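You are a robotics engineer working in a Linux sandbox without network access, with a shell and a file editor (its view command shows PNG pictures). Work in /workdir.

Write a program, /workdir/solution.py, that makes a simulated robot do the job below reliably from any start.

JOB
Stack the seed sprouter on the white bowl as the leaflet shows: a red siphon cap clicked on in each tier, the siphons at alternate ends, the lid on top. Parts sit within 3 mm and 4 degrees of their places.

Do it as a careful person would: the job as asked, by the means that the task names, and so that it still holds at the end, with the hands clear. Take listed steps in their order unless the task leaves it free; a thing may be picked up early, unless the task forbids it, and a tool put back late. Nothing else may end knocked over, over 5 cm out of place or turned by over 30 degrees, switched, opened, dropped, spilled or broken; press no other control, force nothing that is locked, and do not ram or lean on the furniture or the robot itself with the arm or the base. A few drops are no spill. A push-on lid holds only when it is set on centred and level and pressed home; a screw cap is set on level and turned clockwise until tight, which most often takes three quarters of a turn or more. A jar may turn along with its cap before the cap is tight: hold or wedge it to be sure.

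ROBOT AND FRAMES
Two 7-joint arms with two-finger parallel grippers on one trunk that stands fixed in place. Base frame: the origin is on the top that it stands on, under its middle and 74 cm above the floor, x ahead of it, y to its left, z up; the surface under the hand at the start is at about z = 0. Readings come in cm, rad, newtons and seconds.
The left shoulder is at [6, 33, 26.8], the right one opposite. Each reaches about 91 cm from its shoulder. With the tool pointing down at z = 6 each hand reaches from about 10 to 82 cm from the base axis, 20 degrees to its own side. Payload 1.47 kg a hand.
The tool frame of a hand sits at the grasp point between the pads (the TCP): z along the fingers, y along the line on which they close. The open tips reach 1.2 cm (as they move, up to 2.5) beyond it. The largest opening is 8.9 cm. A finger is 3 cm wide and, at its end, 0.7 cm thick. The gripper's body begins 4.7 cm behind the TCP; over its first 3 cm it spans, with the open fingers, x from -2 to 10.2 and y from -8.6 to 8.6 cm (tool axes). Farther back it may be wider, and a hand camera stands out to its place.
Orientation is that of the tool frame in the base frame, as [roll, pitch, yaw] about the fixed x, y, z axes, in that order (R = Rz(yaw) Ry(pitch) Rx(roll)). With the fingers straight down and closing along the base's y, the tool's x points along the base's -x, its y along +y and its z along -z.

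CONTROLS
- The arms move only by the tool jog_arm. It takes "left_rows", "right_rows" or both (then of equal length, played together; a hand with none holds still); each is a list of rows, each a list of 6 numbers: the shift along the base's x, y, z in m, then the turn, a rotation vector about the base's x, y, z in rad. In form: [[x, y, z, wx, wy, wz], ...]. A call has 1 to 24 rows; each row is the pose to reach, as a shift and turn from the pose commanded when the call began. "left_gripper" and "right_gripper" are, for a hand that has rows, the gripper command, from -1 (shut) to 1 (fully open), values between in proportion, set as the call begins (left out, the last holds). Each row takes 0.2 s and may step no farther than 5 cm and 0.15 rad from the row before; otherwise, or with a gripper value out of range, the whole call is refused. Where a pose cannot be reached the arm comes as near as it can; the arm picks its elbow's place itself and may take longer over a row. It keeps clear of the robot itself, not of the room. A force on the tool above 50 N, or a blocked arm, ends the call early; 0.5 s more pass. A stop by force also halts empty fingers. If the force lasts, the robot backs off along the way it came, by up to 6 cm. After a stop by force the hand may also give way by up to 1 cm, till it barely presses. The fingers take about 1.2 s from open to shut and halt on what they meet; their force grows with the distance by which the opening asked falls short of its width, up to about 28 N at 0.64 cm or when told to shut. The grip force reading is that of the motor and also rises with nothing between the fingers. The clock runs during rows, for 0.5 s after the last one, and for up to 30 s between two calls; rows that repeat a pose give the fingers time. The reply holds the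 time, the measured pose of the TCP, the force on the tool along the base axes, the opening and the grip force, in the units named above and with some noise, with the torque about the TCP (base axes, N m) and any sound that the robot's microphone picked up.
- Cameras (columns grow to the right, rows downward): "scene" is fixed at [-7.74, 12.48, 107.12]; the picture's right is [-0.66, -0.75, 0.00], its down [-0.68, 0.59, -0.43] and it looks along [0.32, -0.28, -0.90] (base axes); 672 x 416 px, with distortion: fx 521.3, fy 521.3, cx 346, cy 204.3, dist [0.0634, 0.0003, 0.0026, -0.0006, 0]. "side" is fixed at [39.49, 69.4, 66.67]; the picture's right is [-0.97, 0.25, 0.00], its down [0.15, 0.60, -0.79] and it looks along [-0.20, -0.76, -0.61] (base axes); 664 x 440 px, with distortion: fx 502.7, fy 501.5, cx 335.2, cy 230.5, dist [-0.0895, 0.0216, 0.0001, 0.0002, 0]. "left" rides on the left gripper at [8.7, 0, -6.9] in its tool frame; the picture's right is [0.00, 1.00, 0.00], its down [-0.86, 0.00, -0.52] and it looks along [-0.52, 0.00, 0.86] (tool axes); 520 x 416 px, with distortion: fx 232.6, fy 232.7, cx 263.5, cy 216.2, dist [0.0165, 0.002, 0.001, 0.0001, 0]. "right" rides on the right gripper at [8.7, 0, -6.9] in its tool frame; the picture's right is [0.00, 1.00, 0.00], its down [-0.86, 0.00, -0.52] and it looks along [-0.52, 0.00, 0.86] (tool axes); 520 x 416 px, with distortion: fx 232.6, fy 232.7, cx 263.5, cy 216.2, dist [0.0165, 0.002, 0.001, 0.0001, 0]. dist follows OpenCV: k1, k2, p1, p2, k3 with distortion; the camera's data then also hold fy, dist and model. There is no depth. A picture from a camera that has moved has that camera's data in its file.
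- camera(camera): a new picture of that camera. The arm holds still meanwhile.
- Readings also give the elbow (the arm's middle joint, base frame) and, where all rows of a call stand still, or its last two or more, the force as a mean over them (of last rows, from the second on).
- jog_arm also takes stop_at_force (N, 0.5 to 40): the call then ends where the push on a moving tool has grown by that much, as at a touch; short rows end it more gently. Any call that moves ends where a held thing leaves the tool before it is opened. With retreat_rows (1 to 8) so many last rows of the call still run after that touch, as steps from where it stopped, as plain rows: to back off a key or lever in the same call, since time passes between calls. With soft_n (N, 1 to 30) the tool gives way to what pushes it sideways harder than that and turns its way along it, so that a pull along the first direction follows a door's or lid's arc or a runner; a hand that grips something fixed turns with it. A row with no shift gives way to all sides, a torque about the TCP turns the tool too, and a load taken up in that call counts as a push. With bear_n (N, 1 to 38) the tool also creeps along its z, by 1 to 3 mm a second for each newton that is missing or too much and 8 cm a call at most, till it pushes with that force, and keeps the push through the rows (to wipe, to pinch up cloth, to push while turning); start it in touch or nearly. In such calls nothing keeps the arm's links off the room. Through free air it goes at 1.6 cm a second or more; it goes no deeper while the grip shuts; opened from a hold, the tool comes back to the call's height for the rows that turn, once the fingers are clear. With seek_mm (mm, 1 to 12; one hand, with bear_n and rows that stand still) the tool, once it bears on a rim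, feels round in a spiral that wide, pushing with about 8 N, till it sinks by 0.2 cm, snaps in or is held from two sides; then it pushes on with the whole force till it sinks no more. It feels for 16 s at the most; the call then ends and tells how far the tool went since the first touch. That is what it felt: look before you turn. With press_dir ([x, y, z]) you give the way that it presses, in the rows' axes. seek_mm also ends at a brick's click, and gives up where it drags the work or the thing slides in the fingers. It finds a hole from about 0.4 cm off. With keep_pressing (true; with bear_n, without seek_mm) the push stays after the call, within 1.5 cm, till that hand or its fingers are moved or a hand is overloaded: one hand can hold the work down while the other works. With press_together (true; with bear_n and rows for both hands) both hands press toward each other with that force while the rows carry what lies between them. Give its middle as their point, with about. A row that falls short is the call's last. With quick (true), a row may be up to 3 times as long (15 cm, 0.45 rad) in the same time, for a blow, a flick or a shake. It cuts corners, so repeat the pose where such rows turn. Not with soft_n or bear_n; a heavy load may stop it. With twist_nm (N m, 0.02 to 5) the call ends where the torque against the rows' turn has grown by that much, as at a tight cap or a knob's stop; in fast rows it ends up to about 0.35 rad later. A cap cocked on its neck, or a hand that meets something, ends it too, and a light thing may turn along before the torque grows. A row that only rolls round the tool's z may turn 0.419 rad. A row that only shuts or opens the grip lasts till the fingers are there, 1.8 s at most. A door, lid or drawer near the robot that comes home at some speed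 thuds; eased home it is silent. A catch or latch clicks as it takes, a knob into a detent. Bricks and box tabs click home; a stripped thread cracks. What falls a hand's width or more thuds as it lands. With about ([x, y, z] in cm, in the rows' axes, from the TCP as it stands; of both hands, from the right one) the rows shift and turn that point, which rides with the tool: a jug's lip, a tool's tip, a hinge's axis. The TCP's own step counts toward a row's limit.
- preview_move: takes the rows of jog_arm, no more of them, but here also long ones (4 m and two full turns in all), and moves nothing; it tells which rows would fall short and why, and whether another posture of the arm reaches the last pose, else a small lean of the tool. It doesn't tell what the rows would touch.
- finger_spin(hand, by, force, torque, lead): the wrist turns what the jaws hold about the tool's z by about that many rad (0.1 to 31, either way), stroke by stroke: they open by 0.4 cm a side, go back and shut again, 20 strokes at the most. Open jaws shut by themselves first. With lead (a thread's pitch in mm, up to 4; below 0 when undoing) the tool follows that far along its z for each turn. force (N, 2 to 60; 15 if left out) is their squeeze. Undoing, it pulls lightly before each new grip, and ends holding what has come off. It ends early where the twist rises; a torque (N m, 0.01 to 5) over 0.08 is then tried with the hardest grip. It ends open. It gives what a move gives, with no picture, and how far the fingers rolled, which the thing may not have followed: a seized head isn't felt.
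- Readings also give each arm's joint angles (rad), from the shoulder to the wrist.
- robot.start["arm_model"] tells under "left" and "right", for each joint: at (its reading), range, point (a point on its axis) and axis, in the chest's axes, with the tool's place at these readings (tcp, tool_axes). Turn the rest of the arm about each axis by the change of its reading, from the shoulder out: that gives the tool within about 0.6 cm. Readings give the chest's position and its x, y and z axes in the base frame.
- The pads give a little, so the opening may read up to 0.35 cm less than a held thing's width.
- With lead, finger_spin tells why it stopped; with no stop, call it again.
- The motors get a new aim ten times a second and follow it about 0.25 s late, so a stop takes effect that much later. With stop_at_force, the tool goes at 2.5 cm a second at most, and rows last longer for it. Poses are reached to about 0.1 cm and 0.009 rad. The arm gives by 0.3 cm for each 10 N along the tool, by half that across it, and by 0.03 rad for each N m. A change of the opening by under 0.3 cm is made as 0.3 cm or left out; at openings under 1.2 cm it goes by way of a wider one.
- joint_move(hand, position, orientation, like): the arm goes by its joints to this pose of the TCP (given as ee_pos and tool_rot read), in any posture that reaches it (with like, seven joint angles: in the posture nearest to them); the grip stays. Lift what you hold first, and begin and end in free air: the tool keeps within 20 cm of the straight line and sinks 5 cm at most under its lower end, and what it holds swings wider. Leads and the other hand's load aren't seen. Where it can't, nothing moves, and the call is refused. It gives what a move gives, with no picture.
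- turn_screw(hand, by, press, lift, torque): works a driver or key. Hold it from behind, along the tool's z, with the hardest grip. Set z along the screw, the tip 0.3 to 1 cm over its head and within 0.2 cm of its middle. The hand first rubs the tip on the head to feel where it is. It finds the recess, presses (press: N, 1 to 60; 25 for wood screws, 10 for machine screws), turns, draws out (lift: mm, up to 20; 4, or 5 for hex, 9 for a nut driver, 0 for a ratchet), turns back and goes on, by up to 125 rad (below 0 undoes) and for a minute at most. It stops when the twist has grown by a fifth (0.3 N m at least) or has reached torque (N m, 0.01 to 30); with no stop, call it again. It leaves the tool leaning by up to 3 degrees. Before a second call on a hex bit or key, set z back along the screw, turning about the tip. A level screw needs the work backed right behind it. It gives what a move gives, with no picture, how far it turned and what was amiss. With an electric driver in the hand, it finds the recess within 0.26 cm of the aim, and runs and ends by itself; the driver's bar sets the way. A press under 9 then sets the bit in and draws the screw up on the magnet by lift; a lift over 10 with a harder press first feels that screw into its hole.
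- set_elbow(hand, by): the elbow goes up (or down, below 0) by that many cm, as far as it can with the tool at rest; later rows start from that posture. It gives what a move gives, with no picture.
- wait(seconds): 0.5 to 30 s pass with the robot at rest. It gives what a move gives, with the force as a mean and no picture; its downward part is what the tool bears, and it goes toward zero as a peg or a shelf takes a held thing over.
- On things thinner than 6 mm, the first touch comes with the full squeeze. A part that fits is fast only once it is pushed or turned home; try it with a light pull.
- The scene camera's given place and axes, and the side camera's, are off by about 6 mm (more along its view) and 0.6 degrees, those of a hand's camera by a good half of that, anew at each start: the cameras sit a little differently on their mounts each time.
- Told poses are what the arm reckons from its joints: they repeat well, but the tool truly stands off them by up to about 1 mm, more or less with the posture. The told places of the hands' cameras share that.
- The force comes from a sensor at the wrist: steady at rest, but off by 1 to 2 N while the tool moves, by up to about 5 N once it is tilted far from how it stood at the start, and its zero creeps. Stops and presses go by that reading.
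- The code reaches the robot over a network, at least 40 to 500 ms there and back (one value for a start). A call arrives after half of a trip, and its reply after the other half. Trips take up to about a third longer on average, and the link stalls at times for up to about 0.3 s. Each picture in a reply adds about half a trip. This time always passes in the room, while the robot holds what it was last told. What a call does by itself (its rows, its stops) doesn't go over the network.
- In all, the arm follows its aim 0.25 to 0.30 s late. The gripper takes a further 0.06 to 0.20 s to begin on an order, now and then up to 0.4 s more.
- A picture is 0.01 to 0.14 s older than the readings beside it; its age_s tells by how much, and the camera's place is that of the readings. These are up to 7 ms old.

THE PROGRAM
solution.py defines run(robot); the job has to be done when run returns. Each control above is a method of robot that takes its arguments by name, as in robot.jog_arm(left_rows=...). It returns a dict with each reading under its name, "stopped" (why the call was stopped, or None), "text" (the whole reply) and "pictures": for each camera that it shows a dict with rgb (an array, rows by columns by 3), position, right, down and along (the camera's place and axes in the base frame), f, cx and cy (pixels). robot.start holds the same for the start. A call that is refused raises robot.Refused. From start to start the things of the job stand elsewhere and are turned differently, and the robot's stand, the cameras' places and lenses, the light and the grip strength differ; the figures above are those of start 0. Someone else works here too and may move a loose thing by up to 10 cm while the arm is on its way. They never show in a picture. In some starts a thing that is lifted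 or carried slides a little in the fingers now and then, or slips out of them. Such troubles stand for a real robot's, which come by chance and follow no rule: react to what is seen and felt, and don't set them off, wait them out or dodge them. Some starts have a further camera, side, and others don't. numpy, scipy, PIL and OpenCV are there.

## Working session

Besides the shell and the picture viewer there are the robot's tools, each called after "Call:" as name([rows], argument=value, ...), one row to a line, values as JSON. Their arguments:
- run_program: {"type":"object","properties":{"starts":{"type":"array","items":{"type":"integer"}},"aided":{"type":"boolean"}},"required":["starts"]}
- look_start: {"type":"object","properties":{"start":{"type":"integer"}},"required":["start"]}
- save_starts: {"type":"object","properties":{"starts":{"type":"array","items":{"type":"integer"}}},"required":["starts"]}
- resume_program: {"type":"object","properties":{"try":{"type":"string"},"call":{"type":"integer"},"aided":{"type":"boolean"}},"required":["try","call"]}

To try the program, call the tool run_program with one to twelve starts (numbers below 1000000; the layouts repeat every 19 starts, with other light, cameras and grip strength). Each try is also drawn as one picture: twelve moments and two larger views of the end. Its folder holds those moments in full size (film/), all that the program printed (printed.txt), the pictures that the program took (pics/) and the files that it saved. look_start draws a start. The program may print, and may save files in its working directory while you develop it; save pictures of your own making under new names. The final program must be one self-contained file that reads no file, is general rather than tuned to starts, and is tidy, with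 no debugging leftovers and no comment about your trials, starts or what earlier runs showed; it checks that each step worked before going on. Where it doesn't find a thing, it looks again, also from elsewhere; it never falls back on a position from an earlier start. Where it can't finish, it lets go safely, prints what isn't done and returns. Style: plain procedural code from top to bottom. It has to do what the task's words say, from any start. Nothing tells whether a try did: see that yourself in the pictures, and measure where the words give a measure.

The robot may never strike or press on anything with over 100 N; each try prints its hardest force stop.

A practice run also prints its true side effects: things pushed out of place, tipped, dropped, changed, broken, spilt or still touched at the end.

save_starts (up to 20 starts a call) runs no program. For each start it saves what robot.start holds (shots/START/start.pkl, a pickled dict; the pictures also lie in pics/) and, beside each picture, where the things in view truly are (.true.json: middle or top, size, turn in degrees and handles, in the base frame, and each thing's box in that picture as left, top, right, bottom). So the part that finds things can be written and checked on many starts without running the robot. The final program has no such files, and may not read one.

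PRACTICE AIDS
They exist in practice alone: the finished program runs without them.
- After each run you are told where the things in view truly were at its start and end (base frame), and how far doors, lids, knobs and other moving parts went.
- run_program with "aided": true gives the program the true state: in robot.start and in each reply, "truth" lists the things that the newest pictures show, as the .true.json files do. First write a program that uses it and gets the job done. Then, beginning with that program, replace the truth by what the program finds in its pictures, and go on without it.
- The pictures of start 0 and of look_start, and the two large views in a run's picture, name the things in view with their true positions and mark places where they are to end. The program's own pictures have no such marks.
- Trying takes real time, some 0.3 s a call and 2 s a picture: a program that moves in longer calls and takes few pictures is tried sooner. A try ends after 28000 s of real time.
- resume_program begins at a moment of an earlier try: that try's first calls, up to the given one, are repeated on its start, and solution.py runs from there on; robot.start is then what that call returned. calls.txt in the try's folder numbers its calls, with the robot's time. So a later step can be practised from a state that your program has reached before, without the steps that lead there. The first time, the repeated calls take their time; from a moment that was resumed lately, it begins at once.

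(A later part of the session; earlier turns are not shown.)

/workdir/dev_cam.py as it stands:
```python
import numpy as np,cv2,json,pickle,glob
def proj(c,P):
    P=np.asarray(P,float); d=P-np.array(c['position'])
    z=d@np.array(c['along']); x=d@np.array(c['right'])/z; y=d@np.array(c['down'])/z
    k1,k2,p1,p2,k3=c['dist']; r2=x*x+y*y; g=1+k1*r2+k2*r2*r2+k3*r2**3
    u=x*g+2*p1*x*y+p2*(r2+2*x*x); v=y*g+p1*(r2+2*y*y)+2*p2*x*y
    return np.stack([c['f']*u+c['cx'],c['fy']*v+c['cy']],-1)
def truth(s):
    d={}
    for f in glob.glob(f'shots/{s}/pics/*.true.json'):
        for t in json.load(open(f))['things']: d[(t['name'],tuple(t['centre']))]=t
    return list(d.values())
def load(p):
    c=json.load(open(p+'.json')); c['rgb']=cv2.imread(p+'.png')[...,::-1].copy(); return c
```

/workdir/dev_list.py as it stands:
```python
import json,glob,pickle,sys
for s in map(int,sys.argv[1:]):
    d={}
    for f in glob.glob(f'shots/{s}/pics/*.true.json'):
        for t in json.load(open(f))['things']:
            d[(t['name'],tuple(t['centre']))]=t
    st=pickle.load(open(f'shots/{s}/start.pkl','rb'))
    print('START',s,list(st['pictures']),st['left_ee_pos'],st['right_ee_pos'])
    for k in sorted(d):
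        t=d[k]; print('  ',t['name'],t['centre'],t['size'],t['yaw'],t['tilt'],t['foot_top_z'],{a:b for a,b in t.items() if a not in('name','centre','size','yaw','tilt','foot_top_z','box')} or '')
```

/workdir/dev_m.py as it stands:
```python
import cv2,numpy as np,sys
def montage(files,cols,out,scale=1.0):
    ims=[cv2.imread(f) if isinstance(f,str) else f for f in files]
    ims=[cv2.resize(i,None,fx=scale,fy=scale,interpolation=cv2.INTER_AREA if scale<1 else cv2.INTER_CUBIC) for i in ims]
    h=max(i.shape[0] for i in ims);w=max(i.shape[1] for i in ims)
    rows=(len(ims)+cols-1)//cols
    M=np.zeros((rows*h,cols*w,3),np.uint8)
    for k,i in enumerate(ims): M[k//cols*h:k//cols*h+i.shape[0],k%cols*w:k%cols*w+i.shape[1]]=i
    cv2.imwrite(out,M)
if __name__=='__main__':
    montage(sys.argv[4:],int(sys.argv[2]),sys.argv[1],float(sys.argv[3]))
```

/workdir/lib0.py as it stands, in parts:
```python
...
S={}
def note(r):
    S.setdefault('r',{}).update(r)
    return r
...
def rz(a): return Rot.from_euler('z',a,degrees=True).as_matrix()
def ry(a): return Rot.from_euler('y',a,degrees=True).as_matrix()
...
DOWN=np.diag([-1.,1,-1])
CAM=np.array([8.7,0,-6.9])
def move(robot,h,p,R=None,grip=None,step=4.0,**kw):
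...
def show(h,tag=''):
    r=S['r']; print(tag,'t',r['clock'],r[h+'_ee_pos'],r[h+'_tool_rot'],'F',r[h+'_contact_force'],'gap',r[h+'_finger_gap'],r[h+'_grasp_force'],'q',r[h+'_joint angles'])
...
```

View /workdir/v/a.png

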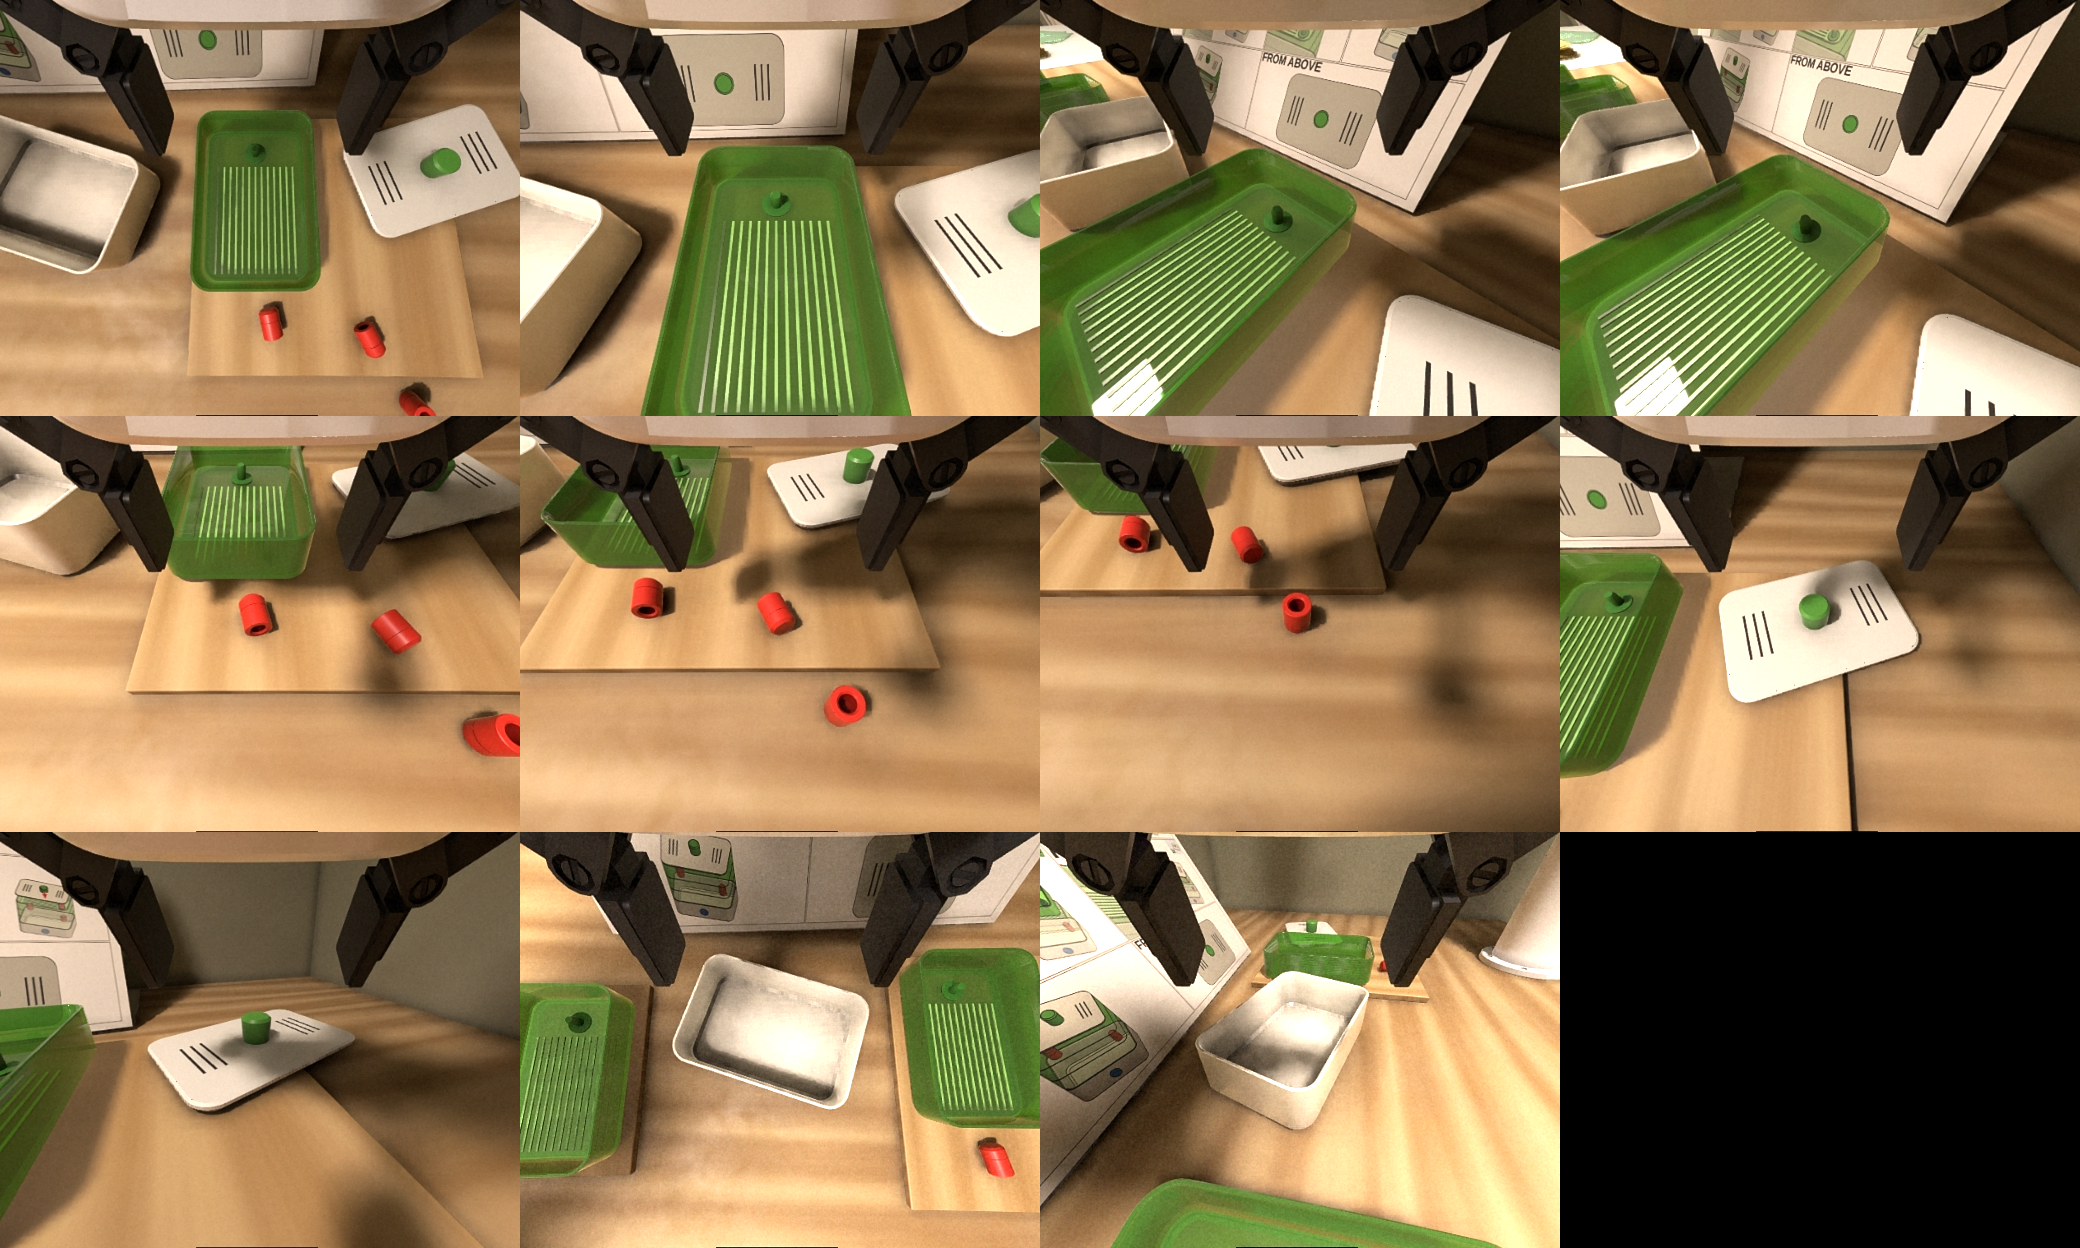

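View /workdir/runs/004_start2/film.png

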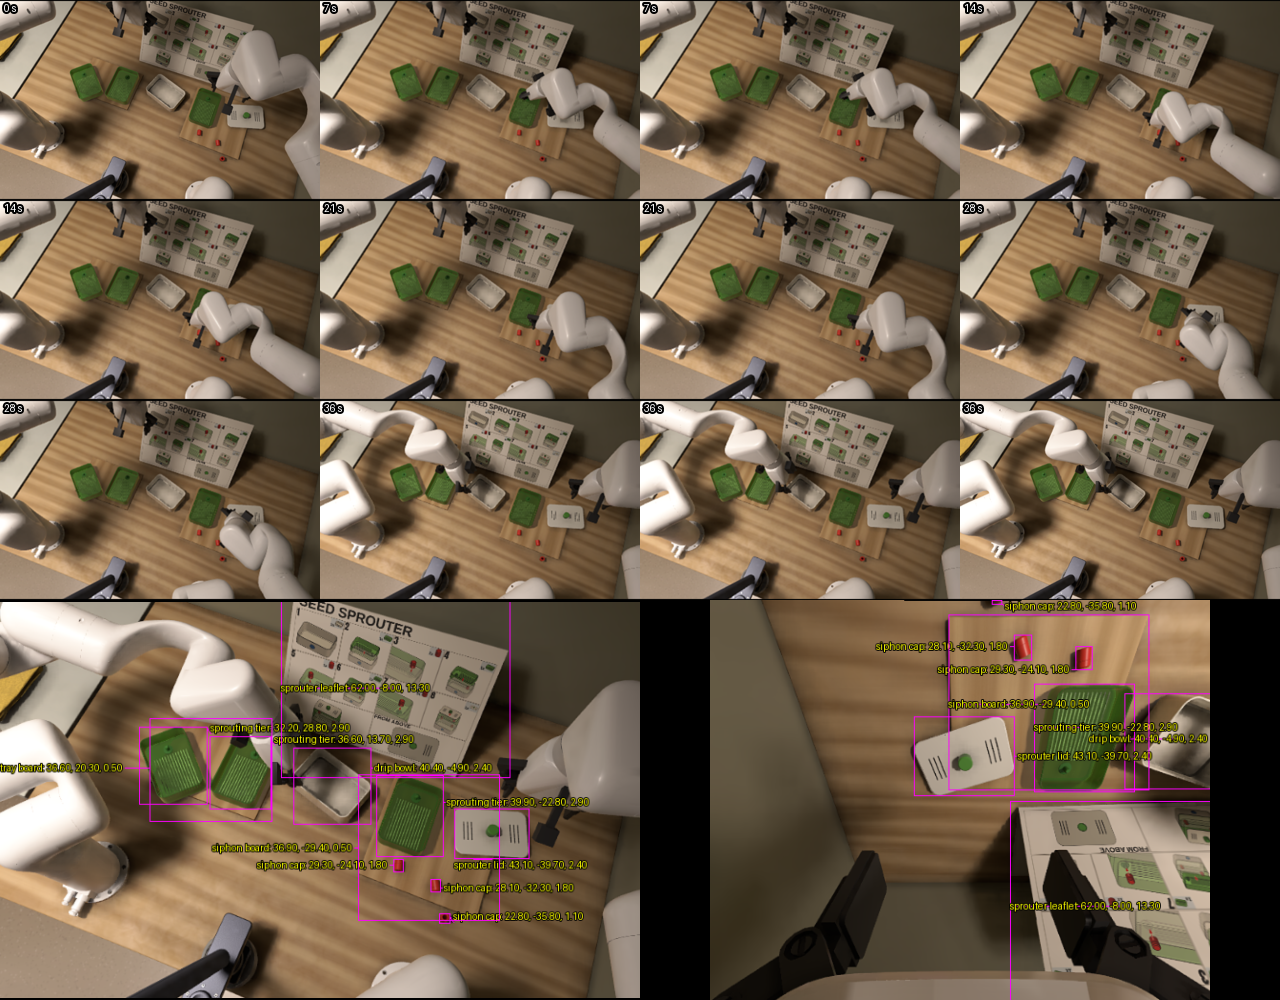

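Call:
save_starts(starts=[19,20,21,22,23,24,25,26,27,28,29,30,31,32,33,34,35,36,37,38])

```text
shots/19: start.pkl, pics/000_scene.true.json, pics/000_right.true.json, pics/000_left.true.json, pics/000_side.true.json
shots/20: start.pkl, pics/000_scene.true.json, pics/000_right.true.json, pics/000_left.true.json, pics/000_side.true.json
shots/21: start.pkl, pics/000_scene.true.json, pics/000_right.true.json, pics/000_left.true.json, pics/000_side.true.json
shots/22: start.pkl, pics/000_scene.true.json, pics/000_right.true.json, pics/000_left.true.json, pics/000_side.true.json
shots/23: start.pkl, pics/000_scene.true.json, pics/000_right.true.json, pics/000_left.true.json, pics/000_side.true.json
shots/24: start.pkl, pics/000_scene.true.json, pics/000_right.true.json, pics/000_left.true.json, pics/000_side.true.json
shots/25: start.pkl, pics/000_scene.true.json, pics/000_right.true.json, pics/000_left.true.json, pics/000_side.true.json
shots/26: start.pkl, pics/000_scene.true.json, pics/000_right.true.json, pics/000_left.true.json, pics/000_side.true.json
shots/27: start.pkl, pics/000_scene.true.json, pics/000_right.true.json, pics/000_left.true.json, pics/000_side.true.json
shots/28: start.pkl, pics/000_scene.true.json, pics/000_right.true.json, pics/000_left.true.json, pics/000_side.true.json
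shots/29: start.pkl, pics/000_scene.true.json, pics/000_right.true.json, pics/000_left.true.json, pics/000_side.true.json
shots/30: start.pkl, pics/000_scene.true.json, pics/000_right.true.json, pics/000_left.true.json, pics/000_side.true.json
shots/31: start.pkl, pics/000_scene.true.json, pics/000_right.true.json, pics/000_left.true.json, pics/000_side.true.json
shots/32: start.pkl, pics/000_scene.true.json, pics/000_right.true.json, pics/000_left.true.json, pics/000_side.true.json
shots/33: start.pkl, pics/000_scene.true.json, pics/000_right.true.json, pics/000_left.true.json, pics/000_side.true.json
shots/34: start.pkl, pics/000_scene.true.json, pics/000_right.true.json, pics/000_left.true.json, pics/000_side.true.json
shots/35: start.pkl, pics/000_scene.true.json, pics/000_right.true.json, pics/000_left.true.json, pics/000_side.true.json
shots/36: start.pkl, pics/000_scene.true.json, pics/000_right.true.json, pics/000_left.true.json, pics/000_side.true.json
shots/37: start.pkl, pics/000_scene.true.json, pics/000_right.true.json, pics/000_left.true.json, pics/000_side.true.json
shots/38: start.pkl, pics/000_scene.true.json, pics/000_right.true.json, pics/000_left.true.json, pics/000_side.true.json
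```

```bash
cd /workdir; python3 dev_list.py 0 19 38 | head -40; python3 - <<'E'
import pickle,numpy as np
np.set_printoptions(precision=2,suppress=True,linewidth=200)
for s in range(39):
    st=pickle.load(open(f'shots/{s}/start.pkl','rb'))
    p=st['pictures']
    print(s,p['scene']['position'],p['scene']['rgb'].shape[:2],round(p['scene']['f']),p['side']['position'] if 'side' in p else None,p['left']['rgb'].shape[:2],p['left']['f'],p['left']['model'],p['scene']['model'],st['right_joint angles'][:3],st['left_joint angles'][:3])
E
python3 dev_m.py v/a.png 3 0.9 shots/{2,8,10,12,17,18}/pics/000_side.png
```

```text
START 0 ['scene', 'right', 'left', 'side'] [46.15, -3.05, 34.06] [34.03, -47.97, 34.59]
   drip bowl [23.4, -9.1, 2.4] [15.0, 10.0, 4.8] -172.0 0 [0.0, 4.8] 
   siphon board [26.9, -34.4, 0.5] [25.0, 24.0, 0.9] -90.0 0 [0.0, 0.9] 
   siphon cap [16.7, -36.2, 1.8] [1.7, 1.7, 2.2] 101.0 90 [0.9, 2.6] 
   siphon cap [17.7, -28.4, 2.0] [1.7, 1.7, 2.2] -90.0 0 [0.9, 3.1] 
   siphon cap [19.1, -32.2, 1.8] [1.7, 1.7, 2.2] 22.0 90 [0.9, 2.6] 
   sprouter leaflet [51.9, -10.0, 13.3] [42.0, 19.3, 26.5] -93.0 0 [0.0, 26.5] 
   sprouter lid [36.8, -45.2, 2.4] [15.0, 10.0, 2.9] -164.0 0 [0.9, 3.8] 
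   sprouting tier [25.7, 9.5, 2.9] [15.0, 10.0, 4.0] -138.0 0 [0.9, 4.9] 
   sprouting tier [29.9, -27.8, 2.9] [15.0, 10.0, 4.0] 0.0 0 [0.9, 4.9] 
   sprouting tier [34.5, 24.0, 2.9] [15.0, 10.0, 4.0] -13.0 0 [0.9, 4.9] 
   tray board [27.7, 14.5, 0.5] [25.0, 18.0, 0.9] -102.0 0 [0.0, 0.9] 
START 19 ['scene', 'right', 'left', 'side'] [46.28, 0.77, 25.22] [43.98, -45.82, 28.04]
   drip bowl [23.4, -9.1, 2.4] [15.0, 10.0, 4.8] -172.0 0 [0.0, 4.8] 
   siphon board [26.9, -34.4, 0.5] [25.0, 24.0, 0.9] -90.0 0 [0.0, 0.9] 
   siphon cap [16.7, -36.2, 1.8] [1.7, 1.7, 2.2] 101.0 90 [0.9, 2.6] 
   siphon cap [17.7, -28.4, 2.0] [1.7, 1.7, 2.2] -90.0 0 [0.9, 3.1] 
   siphon cap [19.1, -32.2, 1.8] [1.7, 1.7, 2.2] 22.0 90 [0.9, 2.6] 
   sprouter leaflet [51.9, -10.0, 13.3] [42.0, 19.3, 26.5] -93.0 0 [0.0, 26.5] 
   sprouter lid [36.8, -45.2, 2.4] [15.0, 10.0, 2.9] -164.0 0 [0.9, 3.8] 
   sprouting tier [25.7, 9.5, 2.9] [15.0, 10.0, 4.0] -138.0 0 [0.9, 4.9] 
   sprouting tier [29.9, -27.8, 2.9] [15.0, 10.0, 4.0] 0.0 0 [0.9, 4.9] 
   sprouting tier [34.5, 24.0, 2.9] [15.0, 10.0, 4.0] -13.0 0 [0.9, 4.9] 
   tray board [27.7, 14.5, 0.5] [25.0, 18.0, 0.9] -102.0 0 [0.0, 0.9] 
START 38 ['scene', 'right', 'left', 'side'] [46.14, -2.92, 30.33] [35.19, -47.24, 33.93]
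   drip bowl [23.4, -9.1, 2.4] [15.0, 10.0, 4.8] -172.0 0 [0.0, 4.8] 
   siphon board [26.9, -34.4, 0.5] [25.0, 24.0, 0.9] -90.0 0 [0.0, 0.9] 
   siphon cap [16.7, -36.2, 1.8] [1.7, 1.7, 2.2] 101.0 90 [0.9, 2.6] 
   siphon cap [17.7, -28.4, 2.0] [1.7, 1.7, 2.2] -90.0 0 [0.9, 3.1] 
   siphon cap [19.0, -32.3, 1.8] [1.7, 1.7, 2.2] 22.0 90 [0.9, 2.6] 
   sprouter leaflet [51.9, -10.1, 13.3] [42.0, 19.3, 26.5] -93.0 0 [0.0, 26.5] 
   sprouter lid [36.8, -45.2, 2.4] [15.0, 10.0, 2.9] -164.0 0 [0.9, 3.8] 
   sprouting tier [25.7, 9.5, 2.9] [15.0, 10.0, 4.0] -138.0 0 [0.9, 4.9] 
   sprouting tier [29.9, -27.8, 2.9] [15.0, 10.0, 4.0] 0.0 0 [0.9, 4.9] 
   sprouting tier [34.6, 24.0, 2.9] [15.0, 10.0, 4.0] -13.0 0 [0.9, 4.9] 
   tray board [27.7, 14.5, 0.5] [25.0, 18.0, 0.9] -102.0 0 [0.0, 0.9] 
0 [ -7.74  12.48 107.12] (416, 672) 521 [39.49 69.4  66.67] (416, 520) 232.6 radial radial [-0.979, -0.588, 0.347] [0.684, 0.222, 0.056]
1 [  4.12 -15.03 110.79] (416, 672) 463 [34.53 79.7  69.58] (416, 520) 232.6 radial radial [0.78, -0.562, -0.229] [1.077, -0.536, -0.419]
2 [  0.18 -20.48 108.7 ] (416, 672) 556 [44.8  72.05 71.54] (416, 520) 232.6 radial radial [1.244, -0.846, -0.717] [0.424, 0.0, 0.079]
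3 [  3.44   7.84 112.01] (416, 672) 556 [16.69 78.84 66.13] (416, 520) 232.6 radial radial [-1.134, -0.26, 0.74] [0.461, 0.099, 0.204]
4 [  5.92   6.86 109.98] (416, 672) 556 [ 0.79 82.13 67.04] (416, 520) 232.6 radial radial [1.068, -0.314, -0.588] [0.654, -0.389, -0.288]
5 [  1.34 -11.23 107.04] (416, 672) 472 [-3.32 74.84 69.66] (416, 520) 232.6 radial radial [0.881, -0.461, -0.468] [0.899, -0.178, -0.403]
6 [  7.5   -0.36 109.64] (416, 672) 556 [24.73 65.83 78.04] (416, 520) 232.6 radial radial [-1.002, -0.51, 0.733] [0.433, 0.061, 0.206]
7 [ -3.35  10.87 108.95] (416, 672) 556 [-40.    67.77 104.11] (416, 520) 232.6 radial radial [-1.004, -0.6, 0.653] [0.185, 0.34, 0.464]
8 [-12.14  23.97 107.42] (416, 672) 556 [28.26 75.05 86.61] (416, 520) 232.6 radial radial [0.641, -0.134, 0.079] [1.171, -0.707, -0.494]
9 [ -2.49 -11.35 105.58] (416, 672) 556 [-23.69  57.02 116.32] (416, 520) 232.6 radial radial [1.269, -0.794, -0.709] [0.567, -0.14, 0.141]
10 [  1.87  -1.97 110.06] (416, 672) 556 [-33.24  43.85  82.95] (416, 520) 232.6 radial radial [0.941, -0.394, -0.511] [1.068, -0.442, -0.398]
11 [ -6.18  -5.67 109.05] (416, 672) 494 [37.39 91.15 64.9 ] (416, 520) 232.6 radial radial [0.653, -0.201, 0.024] [1.417, -0.789, -0.81]
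12 [ -1.91  -3.89 105.23] (416, 672) 542 [19.09 66.41 80.99] (416, 520) 232.6 radial radial [1.367, -0.625, -0.806] [0.944, -0.351, -0.29]
13 [ -0.74   4.66 105.91] (416, 672) 556 [ 8.99 75.91 74.16] (416, 520) 232.6 radial radial [0.808, -0.55, -0.246] [0.698, -0.187, -0.225]
14 [ -9.19  10.27 108.73] (416, 672) 556 [24.05 67.3  81.2 ] (416, 520) 232.6 radial radial [-1.257, -0.182, 1.018] [0.567, -0.134, 0.145]
15 [ -3.8   28.24 107.28] (416, 672) 454 [36.49 74.97 83.17] (416, 520) 232.6 radial radial [1.093, -0.387, -0.41] [0.675, -0.33, -0.271]
16 [ -3.54  -9.65 110.5 ] (416, 672) 556 [ 16.33  41.33 143.48] (416, 520) 232.6 radial radial [1.21, -0.518, -0.951] [0.482, -0.096, 0.037]
17 [  0.51 -10.95 109.09] (416, 672) 487 [17.01 82.8  64.06] (416, 520) 232.6 radial radial [1.403, -0.538, -0.848] [0.691, -0.208, -0.234]
18 [ -4.76  -0.9  104.81] (416, 672) 521 [37.71 76.73 69.94] (416, 520) 232.6 radial radial [0.927, -0.337, -0.492] [0.63, -0.476, -0.305]
19 [ -5.99   8.38 108.6 ] (416, 672) 517 [41.61 63.77 74.29] (416, 520) 232.6 radial radial [-1.225, -0.382, 0.775] [0.431, 0.143, 0.26]
20 [ -5.28   3.43 109.58] (416, 672) 556 [21.57 74.47 78.1 ] (416, 520) 232.6 radial radial [1.119, -0.393, -0.724] [0.62, -0.305, -0.209]
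21 [ -0.07 -27.01 107.27] (416, 672) 556 [40.2  67.3  79.07] (416, 520) 232.6 radial radial [1.052, -0.782, -0.703] [0.557, -0.126, 0.162]
22 [  3.67 -30.61 108.2 ] (416, 672) 546 [46.25 72.64 72.96] (416, 520) 232.6 radial radial [1.288, -0.78, -0.693] [0.178, 0.463, 0.497]
23 [ 13.38   7.95 111.52] (416, 672) 556 [-1.29 78.23 71.54] (416, 520) 232.6 radial radial [1.068, -0.37, -0.384] [0.688, -0.253, -0.246]
24 [  5.45   4.38 109.4 ] (416, 672) 556 [25.32 71.55 82.89] (416, 520) 232.6 radial radial [1.443, -0.398, -0.904] [0.719, -0.211, -0.257]
25 [ -4.62   0.16 106.  ] (416, 672) 556 [-11.23  66.89 116.7 ] (416, 520) 232.6 radial radial [1.267, -0.817, -0.688] [0.211, 0.065, 0.298]
26 [ -1.01  -6.   111.75] (416, 672) 556 [ 38.84  93.21 105.12] (416, 520) 232.6 radial radial [1.244, -0.843, -0.717] [0.463, 0.087, 0.194]
27 [-13.43  -8.4  105.16] (416, 672) 460 [16.97 84.26 76.82] (416, 520) 232.6 radial radial [0.763, -0.227, -0.086] [-0.836, -0.405, 0.564]
28 [ -0.33  13.15 104.37] (416, 672) 556 [44.59 58.15 83.39] (416, 520) 232.6 radial radial [-1.299, -0.335, 0.911] [0.398, 0.113, 0.279]
29 [ -4.09 -28.83 103.24] (416, 672) 436 [43.89 95.48 99.42] (416, 520) 232.6 radial radial [1.447, -0.405, -0.909] [0.475, -0.183, -0.017]
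30 [ -3.53   8.59 111.16] (416, 672) 556 [ 33.77 101.94  39.31] (416, 520) 232.6 radial radial [0.846, -0.305, -0.195] [0.846, -0.593, -0.496]
31 [  2.5    1.53 106.51] (416, 672) 556 [21.   79.05 64.33] (416, 520) 232.6 radial radial [1.068, -0.705, -0.426] [0.833, -0.255, -0.155]
32 [  7.26  14.18 107.82] (416, 672) 556 [ 0.06 89.33 42.17] (416, 520) 232.6 radial radial [1.105, -0.422, -0.435] [1.075, -0.478, -0.412]
33 [ -3.61   6.73 111.86] (416, 672) 546 [24.34 71.13 76.92] (416, 520) 232.6 radial radial [-1.058, -0.19, 0.731] [0.501, 0.026, 0.093]
34 [ -6.09   4.33 109.2 ] (416, 672) 556 [11.58 89.54 63.47] (416, 520) 232.6 radial radial [1.168, -0.387, -0.686] [1.335, -0.428, -0.806]
35 [ -5.05 -10.48 109.89] (416, 672) 556 [37.66 71.06 82.93] (416, 520) 232.6 radial radial [0.927, -0.597, -0.529] [0.85, -0.279, -0.185]
36 [ -3.21 -11.12 108.07] (416, 672) 502 [27.52 67.98 84.1 ] (416, 520) 232.6 radial radial [1.075, -0.579, -0.428] [0.436, -0.068, 0.01]
37 [-11.15  25.29 101.08] (416, 672) 517 [20.39 76.5  73.97] (416, 520) 232.6 radial radial [1.101, -0.403, -0.426] [0.909, -0.606, -0.325]
38 [ 34.3   -4.43 113.07] (416, 672) 551 [-14.5   33.73  95.79] (416, 520) 232.6 radial radial [-1.005, -0.579, 0.4] [0.539, 0.211, 0.216]
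```

View /workdir/v/a.png

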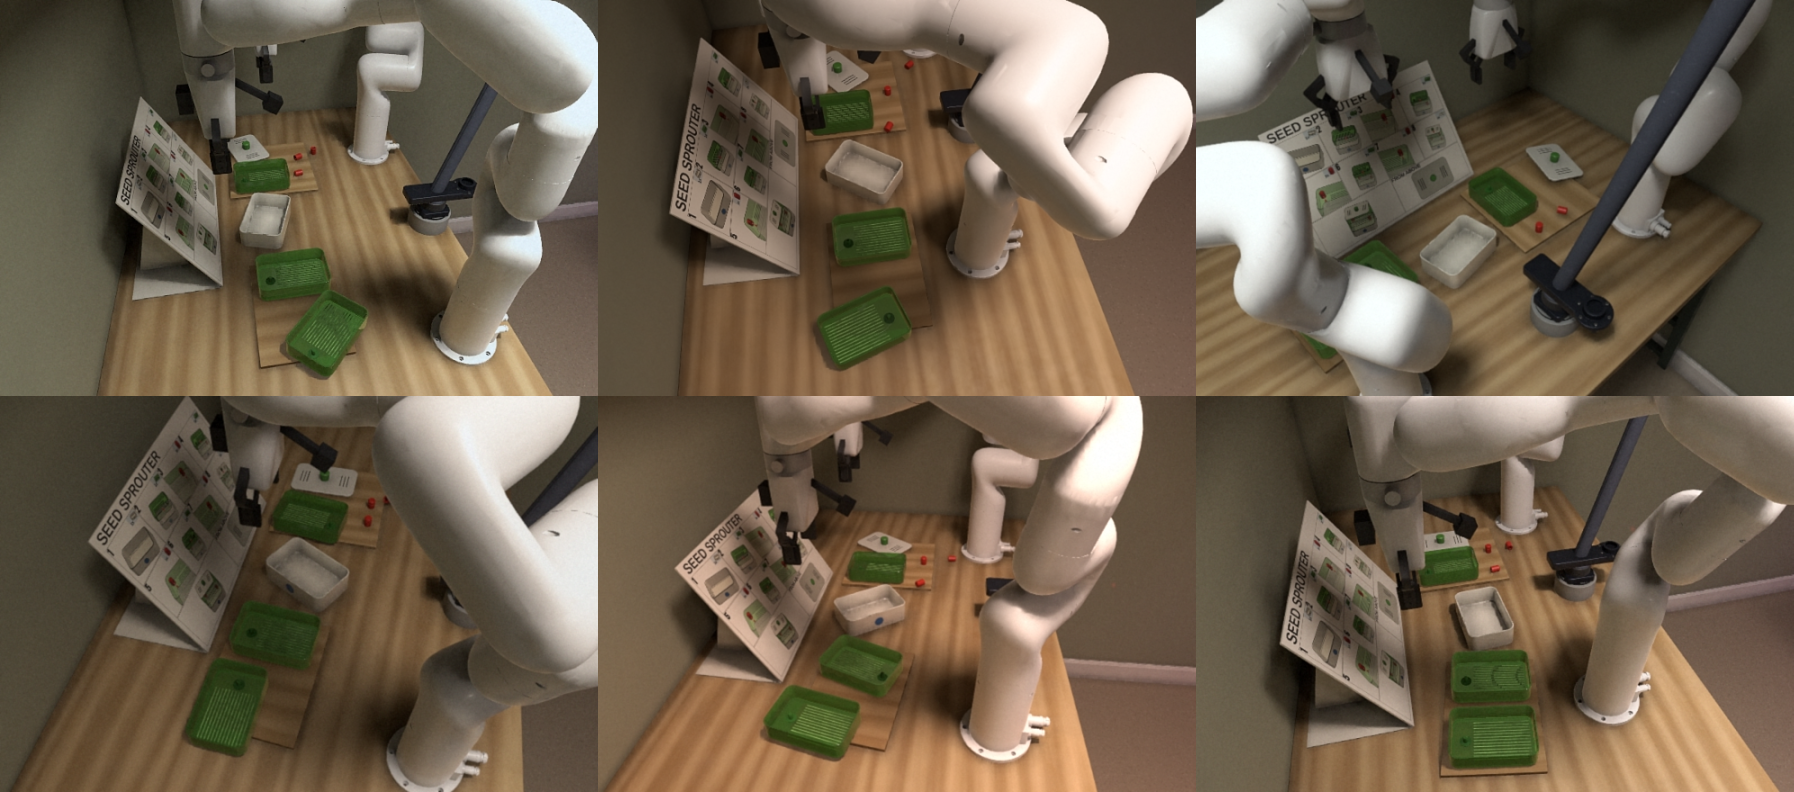

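```bash
cd /workdir; python3 - <<'E'
from dev_cam import *
from dev_m import montage
ims=[]
for s in [0,2,8,18]:
  st=pickle.load(open(f'shots/{s}/start.pkl','rb'))
  for cam in ['scene','right']:
    x,y=np.meshgrid(np.linspace(90,-20,440),np.linspace(40,-90,520),indexing='ij')
    P=np.stack([x,y,0*x],-1)
    c=st['pictures'][cam]; uv=proj(c,P).astype(np.float32)
    uv[((P-c['position'])@c['along'])<5]=-1
    im=cv2.remap(c['rgb'][...,::-1].copy(),uv[...,0],uv[...,1],cv2.INTER_CUBIC)
    im=np.clip(im*1.5,0,255).astype(np.uint8)
    for k in range(-90,91,10):
        cv2.putText(im,str(k),(0,int((90-k)*4)+4),0,0.35,(0,255,255),1); cv2.putText(im,str(k),(int((40-k)*4)-8,10),0,0.35,(0,255,255),1)
        im[int(np.clip((90-k)*4,0,439)),::4]=255; im[::4,int(np.clip((40-k)*4,0,519))]=255
    ims.append(im)
montage(ims,4,'v/a.png')
ims=[]
for s in [2,18,10]:
    st=pickle.load(open(f'shots/{s}/start.pkl','rb')); c=st['pictures']['side']
    x,z=np.meshgrid(np.linspace(-25,35,480),np.linspace(70,-5,600))
    P=np.stack([x,0*x,z],-1); uv=proj(c,P).astype(np.float32)
    im=cv2.remap(c['rgb'][...,::-1].copy(),uv[...,0],uv[...,1],cv2.INTER_CUBIC)
    im=np.clip(im*1.5,0,255).astype(np.uint8)
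    for k in range(-20,71,10):
        cv2.putText(im,str(k),(0,int((70-k)*8)+4),0,0.35,(0,255,255),1); cv2.putText(im,str(k),(int((25+k)*8)-8,10),0,0.35,(0,255,255),1)
        im[int(np.clip((70-k)*8,0,599)),::4]=255; im[::4,int(np.clip((25+k)*8,0,479))]=255
    ims.append(im)
montage(ims,4,'v/b.png')
E
```

```text
(no output)
```

View /workdir/v/a.png

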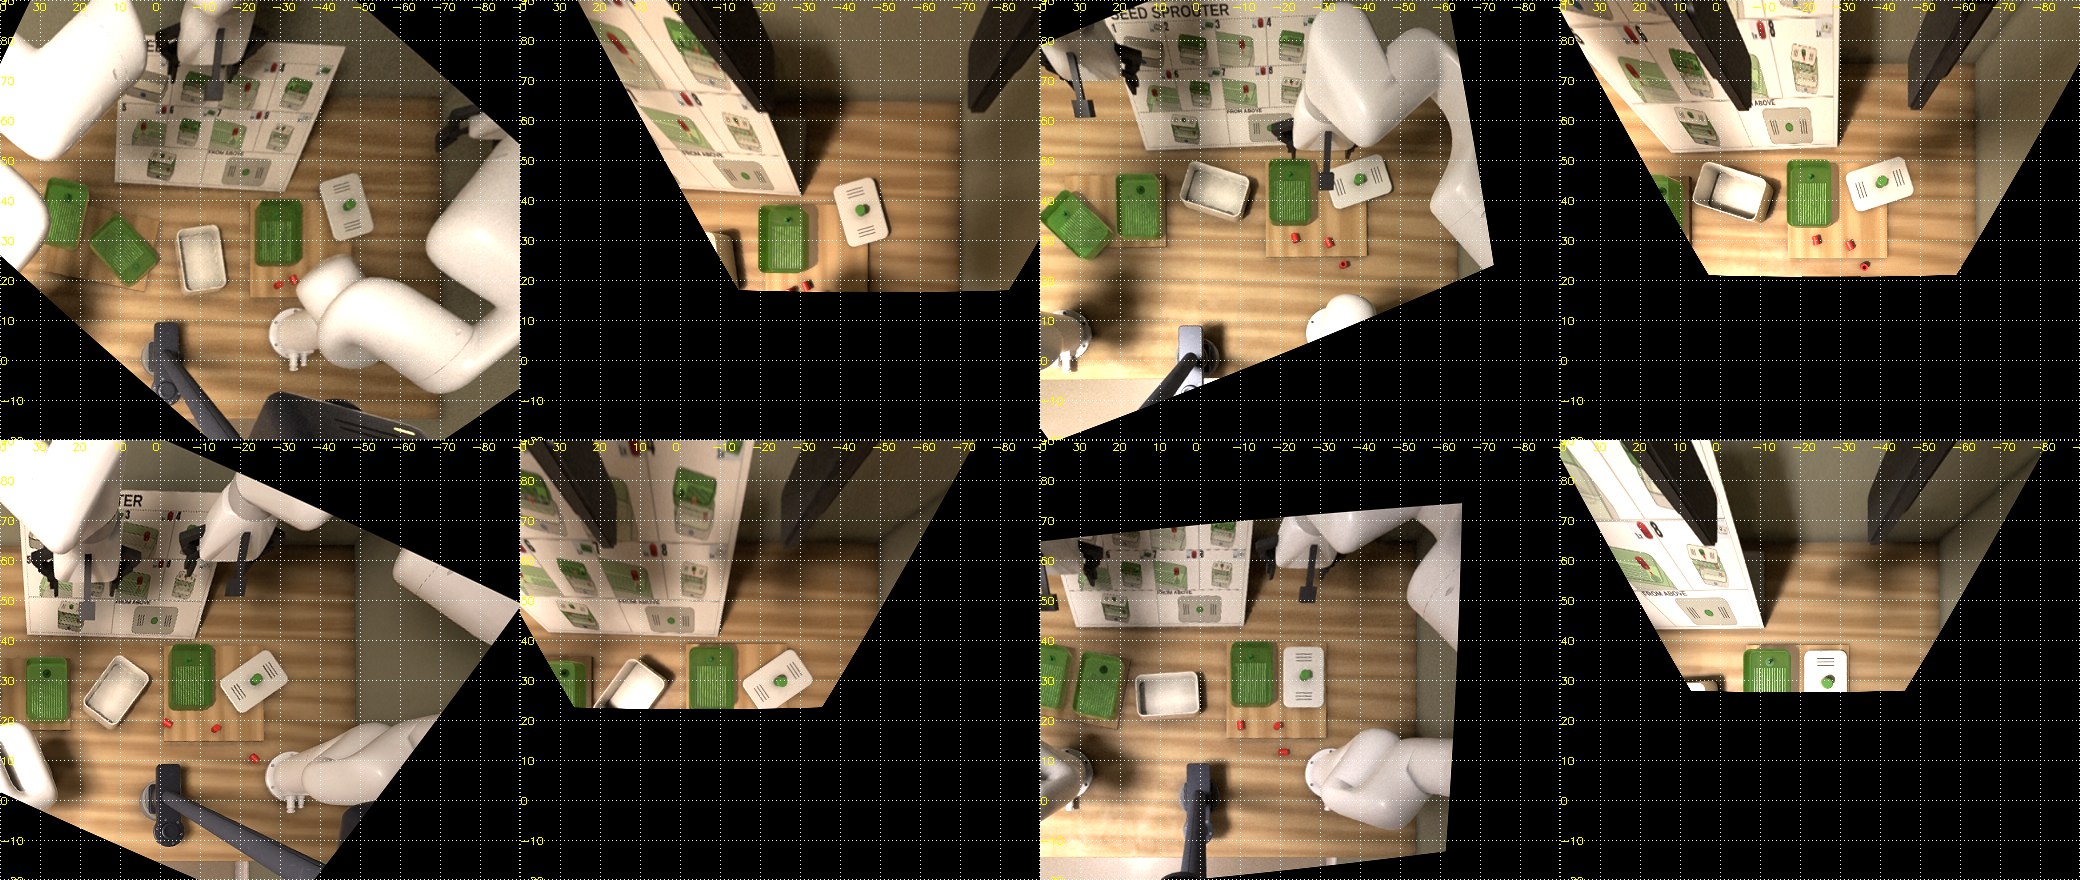

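View /workdir/v/b.png

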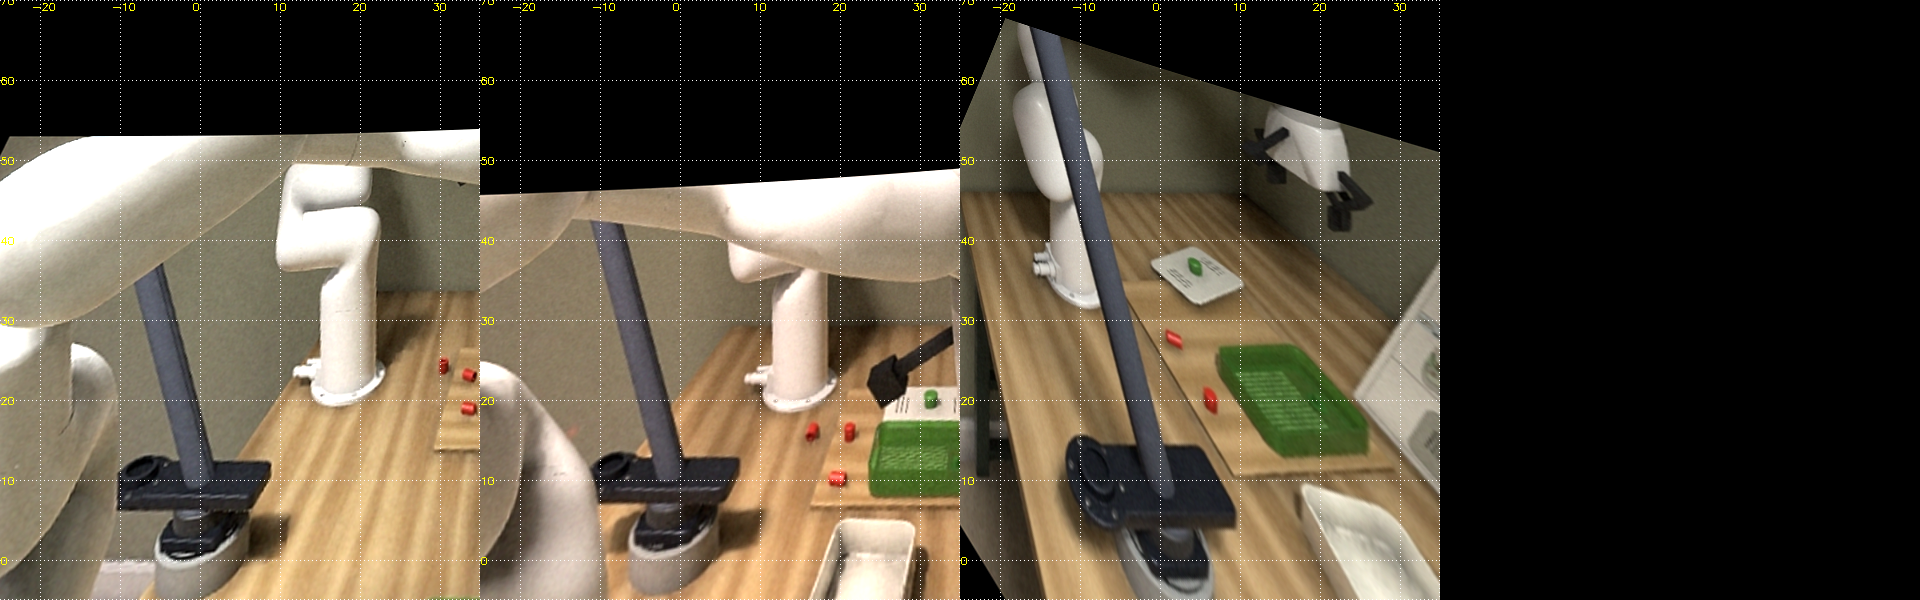

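```bash
cd /workdir; cat > dev_kin.py <<'E'
import pickle,numpy as np
from scipy.spatial.transform import Rotation as Rot
np.set_printoptions(precision=2,suppress=True,linewidth=200)
for s in (0,5):
  st=pickle.load(open(f'shots/{s}/start.pkl','rb'))
  for h in ('left','right'):
    m=st['arm_model'][h]; P=np.array(m['point']); A=np.array(m['axis']); A/=np.linalg.norm(A,axis=1)[:,None]
    R=np.eye(3); t=np.zeros(3); out=[]
    for i in range(7):
        out.append((R@P[i]+t,R@A[i]))
        Ri=Rot.from_rotvec(-A[i]*m['at'][i]).as_matrix()
        t=t+R@(P[i]-Ri@P[i]); R=R@Ri
    print(h); 
    for o in out: print(o)
    print(R@np.array(m['tcp'])+t, R@np.array(m['tool_axes']).T)
E
python3 dev_kin.py
```

```text
left
(array([ 6., 33.,  0.]), array([ 0.,  0., -1.]))
(array([ 6., 33.,  0.]), array([-0.,  1.,  0.]))
(array([ 6. , 33. , 29.3]), array([-0.,  0., -1.]))
(array([11.25, 33.  , 29.31]), array([-0.,  1.,  0.]))
(array([ 3.5 , 33.  , 63.55]), array([ 0.,  0., -1.]))
(array([ 3.5 , 33.  , 63.55]), array([-0.,  1.,  0.]))
(array([-4.11, 33.  , 73.26]), array([ 0.,  0., -1.]))
[-4.11 32.99 88.24] [[-1.  0. -0.]
 [-0. -1. -0.]
 [-0. -0.  1.]]
right
(array([  6., -33.,   0.]), array([0., 0., 1.]))
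(array([  6., -33.,   0.]), array([-0.,  1.,  0.]))
(array([  6.01, -33.  ,  29.3 ]), array([0., 0., 1.]))
(array([ 11.25, -33.  ,  29.3 ]), array([-0.,  1.,  0.]))
(array([  3.5 , -33.  ,  63.55]), array([ 0., -0.,  1.]))
(array([  3.5 , -33.  ,  63.55]), array([-0.,  1.,  0.]))
(array([ -4.1 , -33.  ,  73.25]), array([ 0., -0.,  1.]))
[ -4.1  -33.01  88.23] [[-1.  0.  0.]
 [-0. -1. -0.]
 [ 0. -0.  1.]]
left
(array([ 6., 33.,  0.]), array([ 0.,  0., -1.]))
(array([ 6., 33.,  0.]), array([0., 1., 0.]))
(array([ 6.  , 33.  , 29.31]), array([-0.,  0., -1.]))
(array([11.25, 33.  , 29.31]), array([ 0.,  1., -0.]))
(array([ 3.51, 33.  , 63.56]), array([-0., -0., -1.]))
(array([ 3.51, 33.  , 63.56]), array([ 0.,  1., -0.]))
(array([-4.09, 33.  , 73.26]), array([-0., -0., -1.]))
[-4.09 33.   88.24] [[-1.  0.  0.]
 [-0. -1.  0.]
 [ 0.  0.  1.]]
right
(array([  6., -33.,   0.]), array([0., 0., 1.]))
(array([  6., -33.,   0.]), array([-0.,  1.,  0.]))
(array([  6. , -33. ,  29.3]), array([0., 0., 1.]))
(array([ 11.26, -33.  ,  29.31]), array([-0.,  1.,  0.]))
(array([  3.51, -33.  ,  63.56]), array([-0., -0.,  1.]))
(array([  3.51, -33.  ,  63.56]), array([-0.,  1.,  0.]))
(array([ -4.1 , -33.  ,  73.26]), array([-0., -0.,  1.]))
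[ -4.1  -33.01  88.24] [[-1.  0. -0.]
 [-0. -1. -0.]
 [-0. -0.  1.]]
```

```bash
cd /workdir; cat > lib1.py <<'E'
SIGN={'left':-1.0,'right':1.0}
BASE={'left':np.array([6.,33,26.8]),'right':np.array([6.,-33,26.8])}
LINK=np.array([[0,0,0],[0,0,0],[0,0,29.3],[5.25,0,0],[-7.75,0,34.25],[0,0,0],[-7.6,0,9.7]])
QLO=np.array([-3.054,-2.024,-3.054,-0.052,-3.054,-1.658,-3.054]); QHI=np.array([3.054,2.059,3.054,3.159,3.054,3.106,3.054])
def fk(h,q):
    q=np.atleast_2d(q); n=len(q)
    R=np.tile(np.eye(3),(n,1,1)); p=np.tile(BASE[h],(n,1)); P=[];A=[]
    for i in range(7):
        p=p+R@LINK[i]
        a=q[:,i]*(SIGN[h] if i%2==0 else 1); c,s=np.cos(a)[:,None],np.sin(a)[:,None]
        x,y,z=R[:,:,0],R[:,:,1],R[:,:,2]
        P.append(p); A.append(z*SIGN[h] if i%2==0 else y)
        R=np.stack([c*x+s*y,c*y-s*x,z] if i%2==0 else [c*x-s*z,y,s*x+c*z],-1)
    return p+15*R[:,:,2],R*[-1,-1,1],np.stack(P,1),np.stack(A,1)
def ik(h,p,R,q,iters=40,hold=True):
    q=np.array(q,float)
    for it in range(iters):
        t,T,P,A=fk(h,q)
        e=np.concatenate([(p-t)/25,Rot.from_matrix(R@T.transpose(0,2,1)).as_rotvec()],1)
        J=np.concatenate([np.cross(A,t[:,None]-P)/25,A],2)
        if hold: J[:,2]*=0.0
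        d=(J@np.linalg.solve(J.transpose(0,2,1)@J+1e-3*np.eye(6),e[...,None]))[...,0]
        q+=d*np.minimum(1,0.5/(np.abs(d).max(1,keepdims=True)+1e-9))
        q[:,6]=(q[:,6]+np.pi)%(2*np.pi)-np.pi
        q[:,:6]=np.clip(q[:,:6],QLO[:6],QHI[:6])
    return q,(np.abs(e).max(1)<2e-3)&(np.abs(q[:,6])<3.0)
def seed(h,p,R,q3=0.0):
    w=p-24.7*R[:,2]-BASE[h]; az=np.arctan2(w[1],w[0])
    r=max(np.hypot(w[0],w[1])-6,5); d=np.clip(np.hypot(r,w[2]),16,63)
    q2=np.pi/2-np.arctan2(w[2],r)-np.arccos(np.clip((29.77**2+d*d-35.12**2)/(2*29.77*d),-1,1))-0.177
    q4=np.pi-np.arccos(np.clip((29.77**2+35.12**2-d*d)/(2*29.77*35.12),-1,1))+0.4
    pitch=np.arctan2(R[0,2]*np.cos(az)+R[1,2]*np.sin(az),R[2,2])%(2*np.pi)
    q=np.array([SIGN[h]*az-q3,q2,q3,q4,0,pitch-q2-q4,0])
    T=fk(h,q)[1][0]; M=T.T@R
    q[6]=SIGN[h]*np.arctan2(M[1,0]-M[0,1],M[0,0]+M[1,1])
    return q
def jmove(robot,h,p,R,q3=0.0):
    p=np.array(p,float)
    q,ok=ik(h,p[None],R[None],seed(h,p,R,q3)[None])
    print('ik',ok,q.round(3))
    t0=S['r']['clock']
    r=note(robot.joint_move(hand=h,position=list(p),orientation=list(Rot.from_matrix(R).as_euler('xyz')),like=list(q[0])))
    print('  dt',round(r['clock']-t0,1),r['stopped'], 'fk',fk(h,r[h+'_joint angles'])[0].round(2)); show(h)
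    return r
def gcmd(gap): return float(np.clip(gap/8.9*2-1,-1,1))
def grip(robot,h,gap):
    return note(robot.jog_arm(**{h+'_rows':[[0]*6],h+'_gripper':gcmd(gap)}))
E
cat > ex3.py <<'E'
def run(robot):
    note(robot.start)
    h='right'
    r=jmove(robot,h,[35,-15,25],DOWN); print(r['text'])
    grip(robot,h,2.5); show(h)
    # left camera looks along -y at the right hand
    def aim(target,yaw,d):
        R=rz(yaw)@ry(-50)@DOWN
        along=R@np.array([-0.516,0,0.856]); cam=np.array(target)-along*d
        jmove(robot,'left',cam-R@CAM,R)
        note(robot.camera(camera='left'))
    aim([35,-15,32],-90,28)
    jmove(robot,h,[35,-15,25],rz(90)@DOWN)
    note(robot.camera(camera='left'))
    jmove(robot,'left',[35,33,30],DOWN)
    for g in (0,1,2,3,4,6):
        grip(robot,h,g); show(h,g)
    jmove(robot,h,[35,-30,20],DOWN)
    move(robot,h,[35,-30,10]); show(h)
    move(robot,h,[25,-30,10]); show(h)
    move(robot,h,[40,-5,20]); show(h)
    move(robot,h,[40,-5,20],rz(60)@DOWN); show(h)
    move(robot,h,[35,-30,20],DOWN); show(h)
    move(robot,h,[22,-30,10],DOWN); show(h)
E
cat lib0.py lib1.py ex3.py > solution.py
```

```text
(no output)
```

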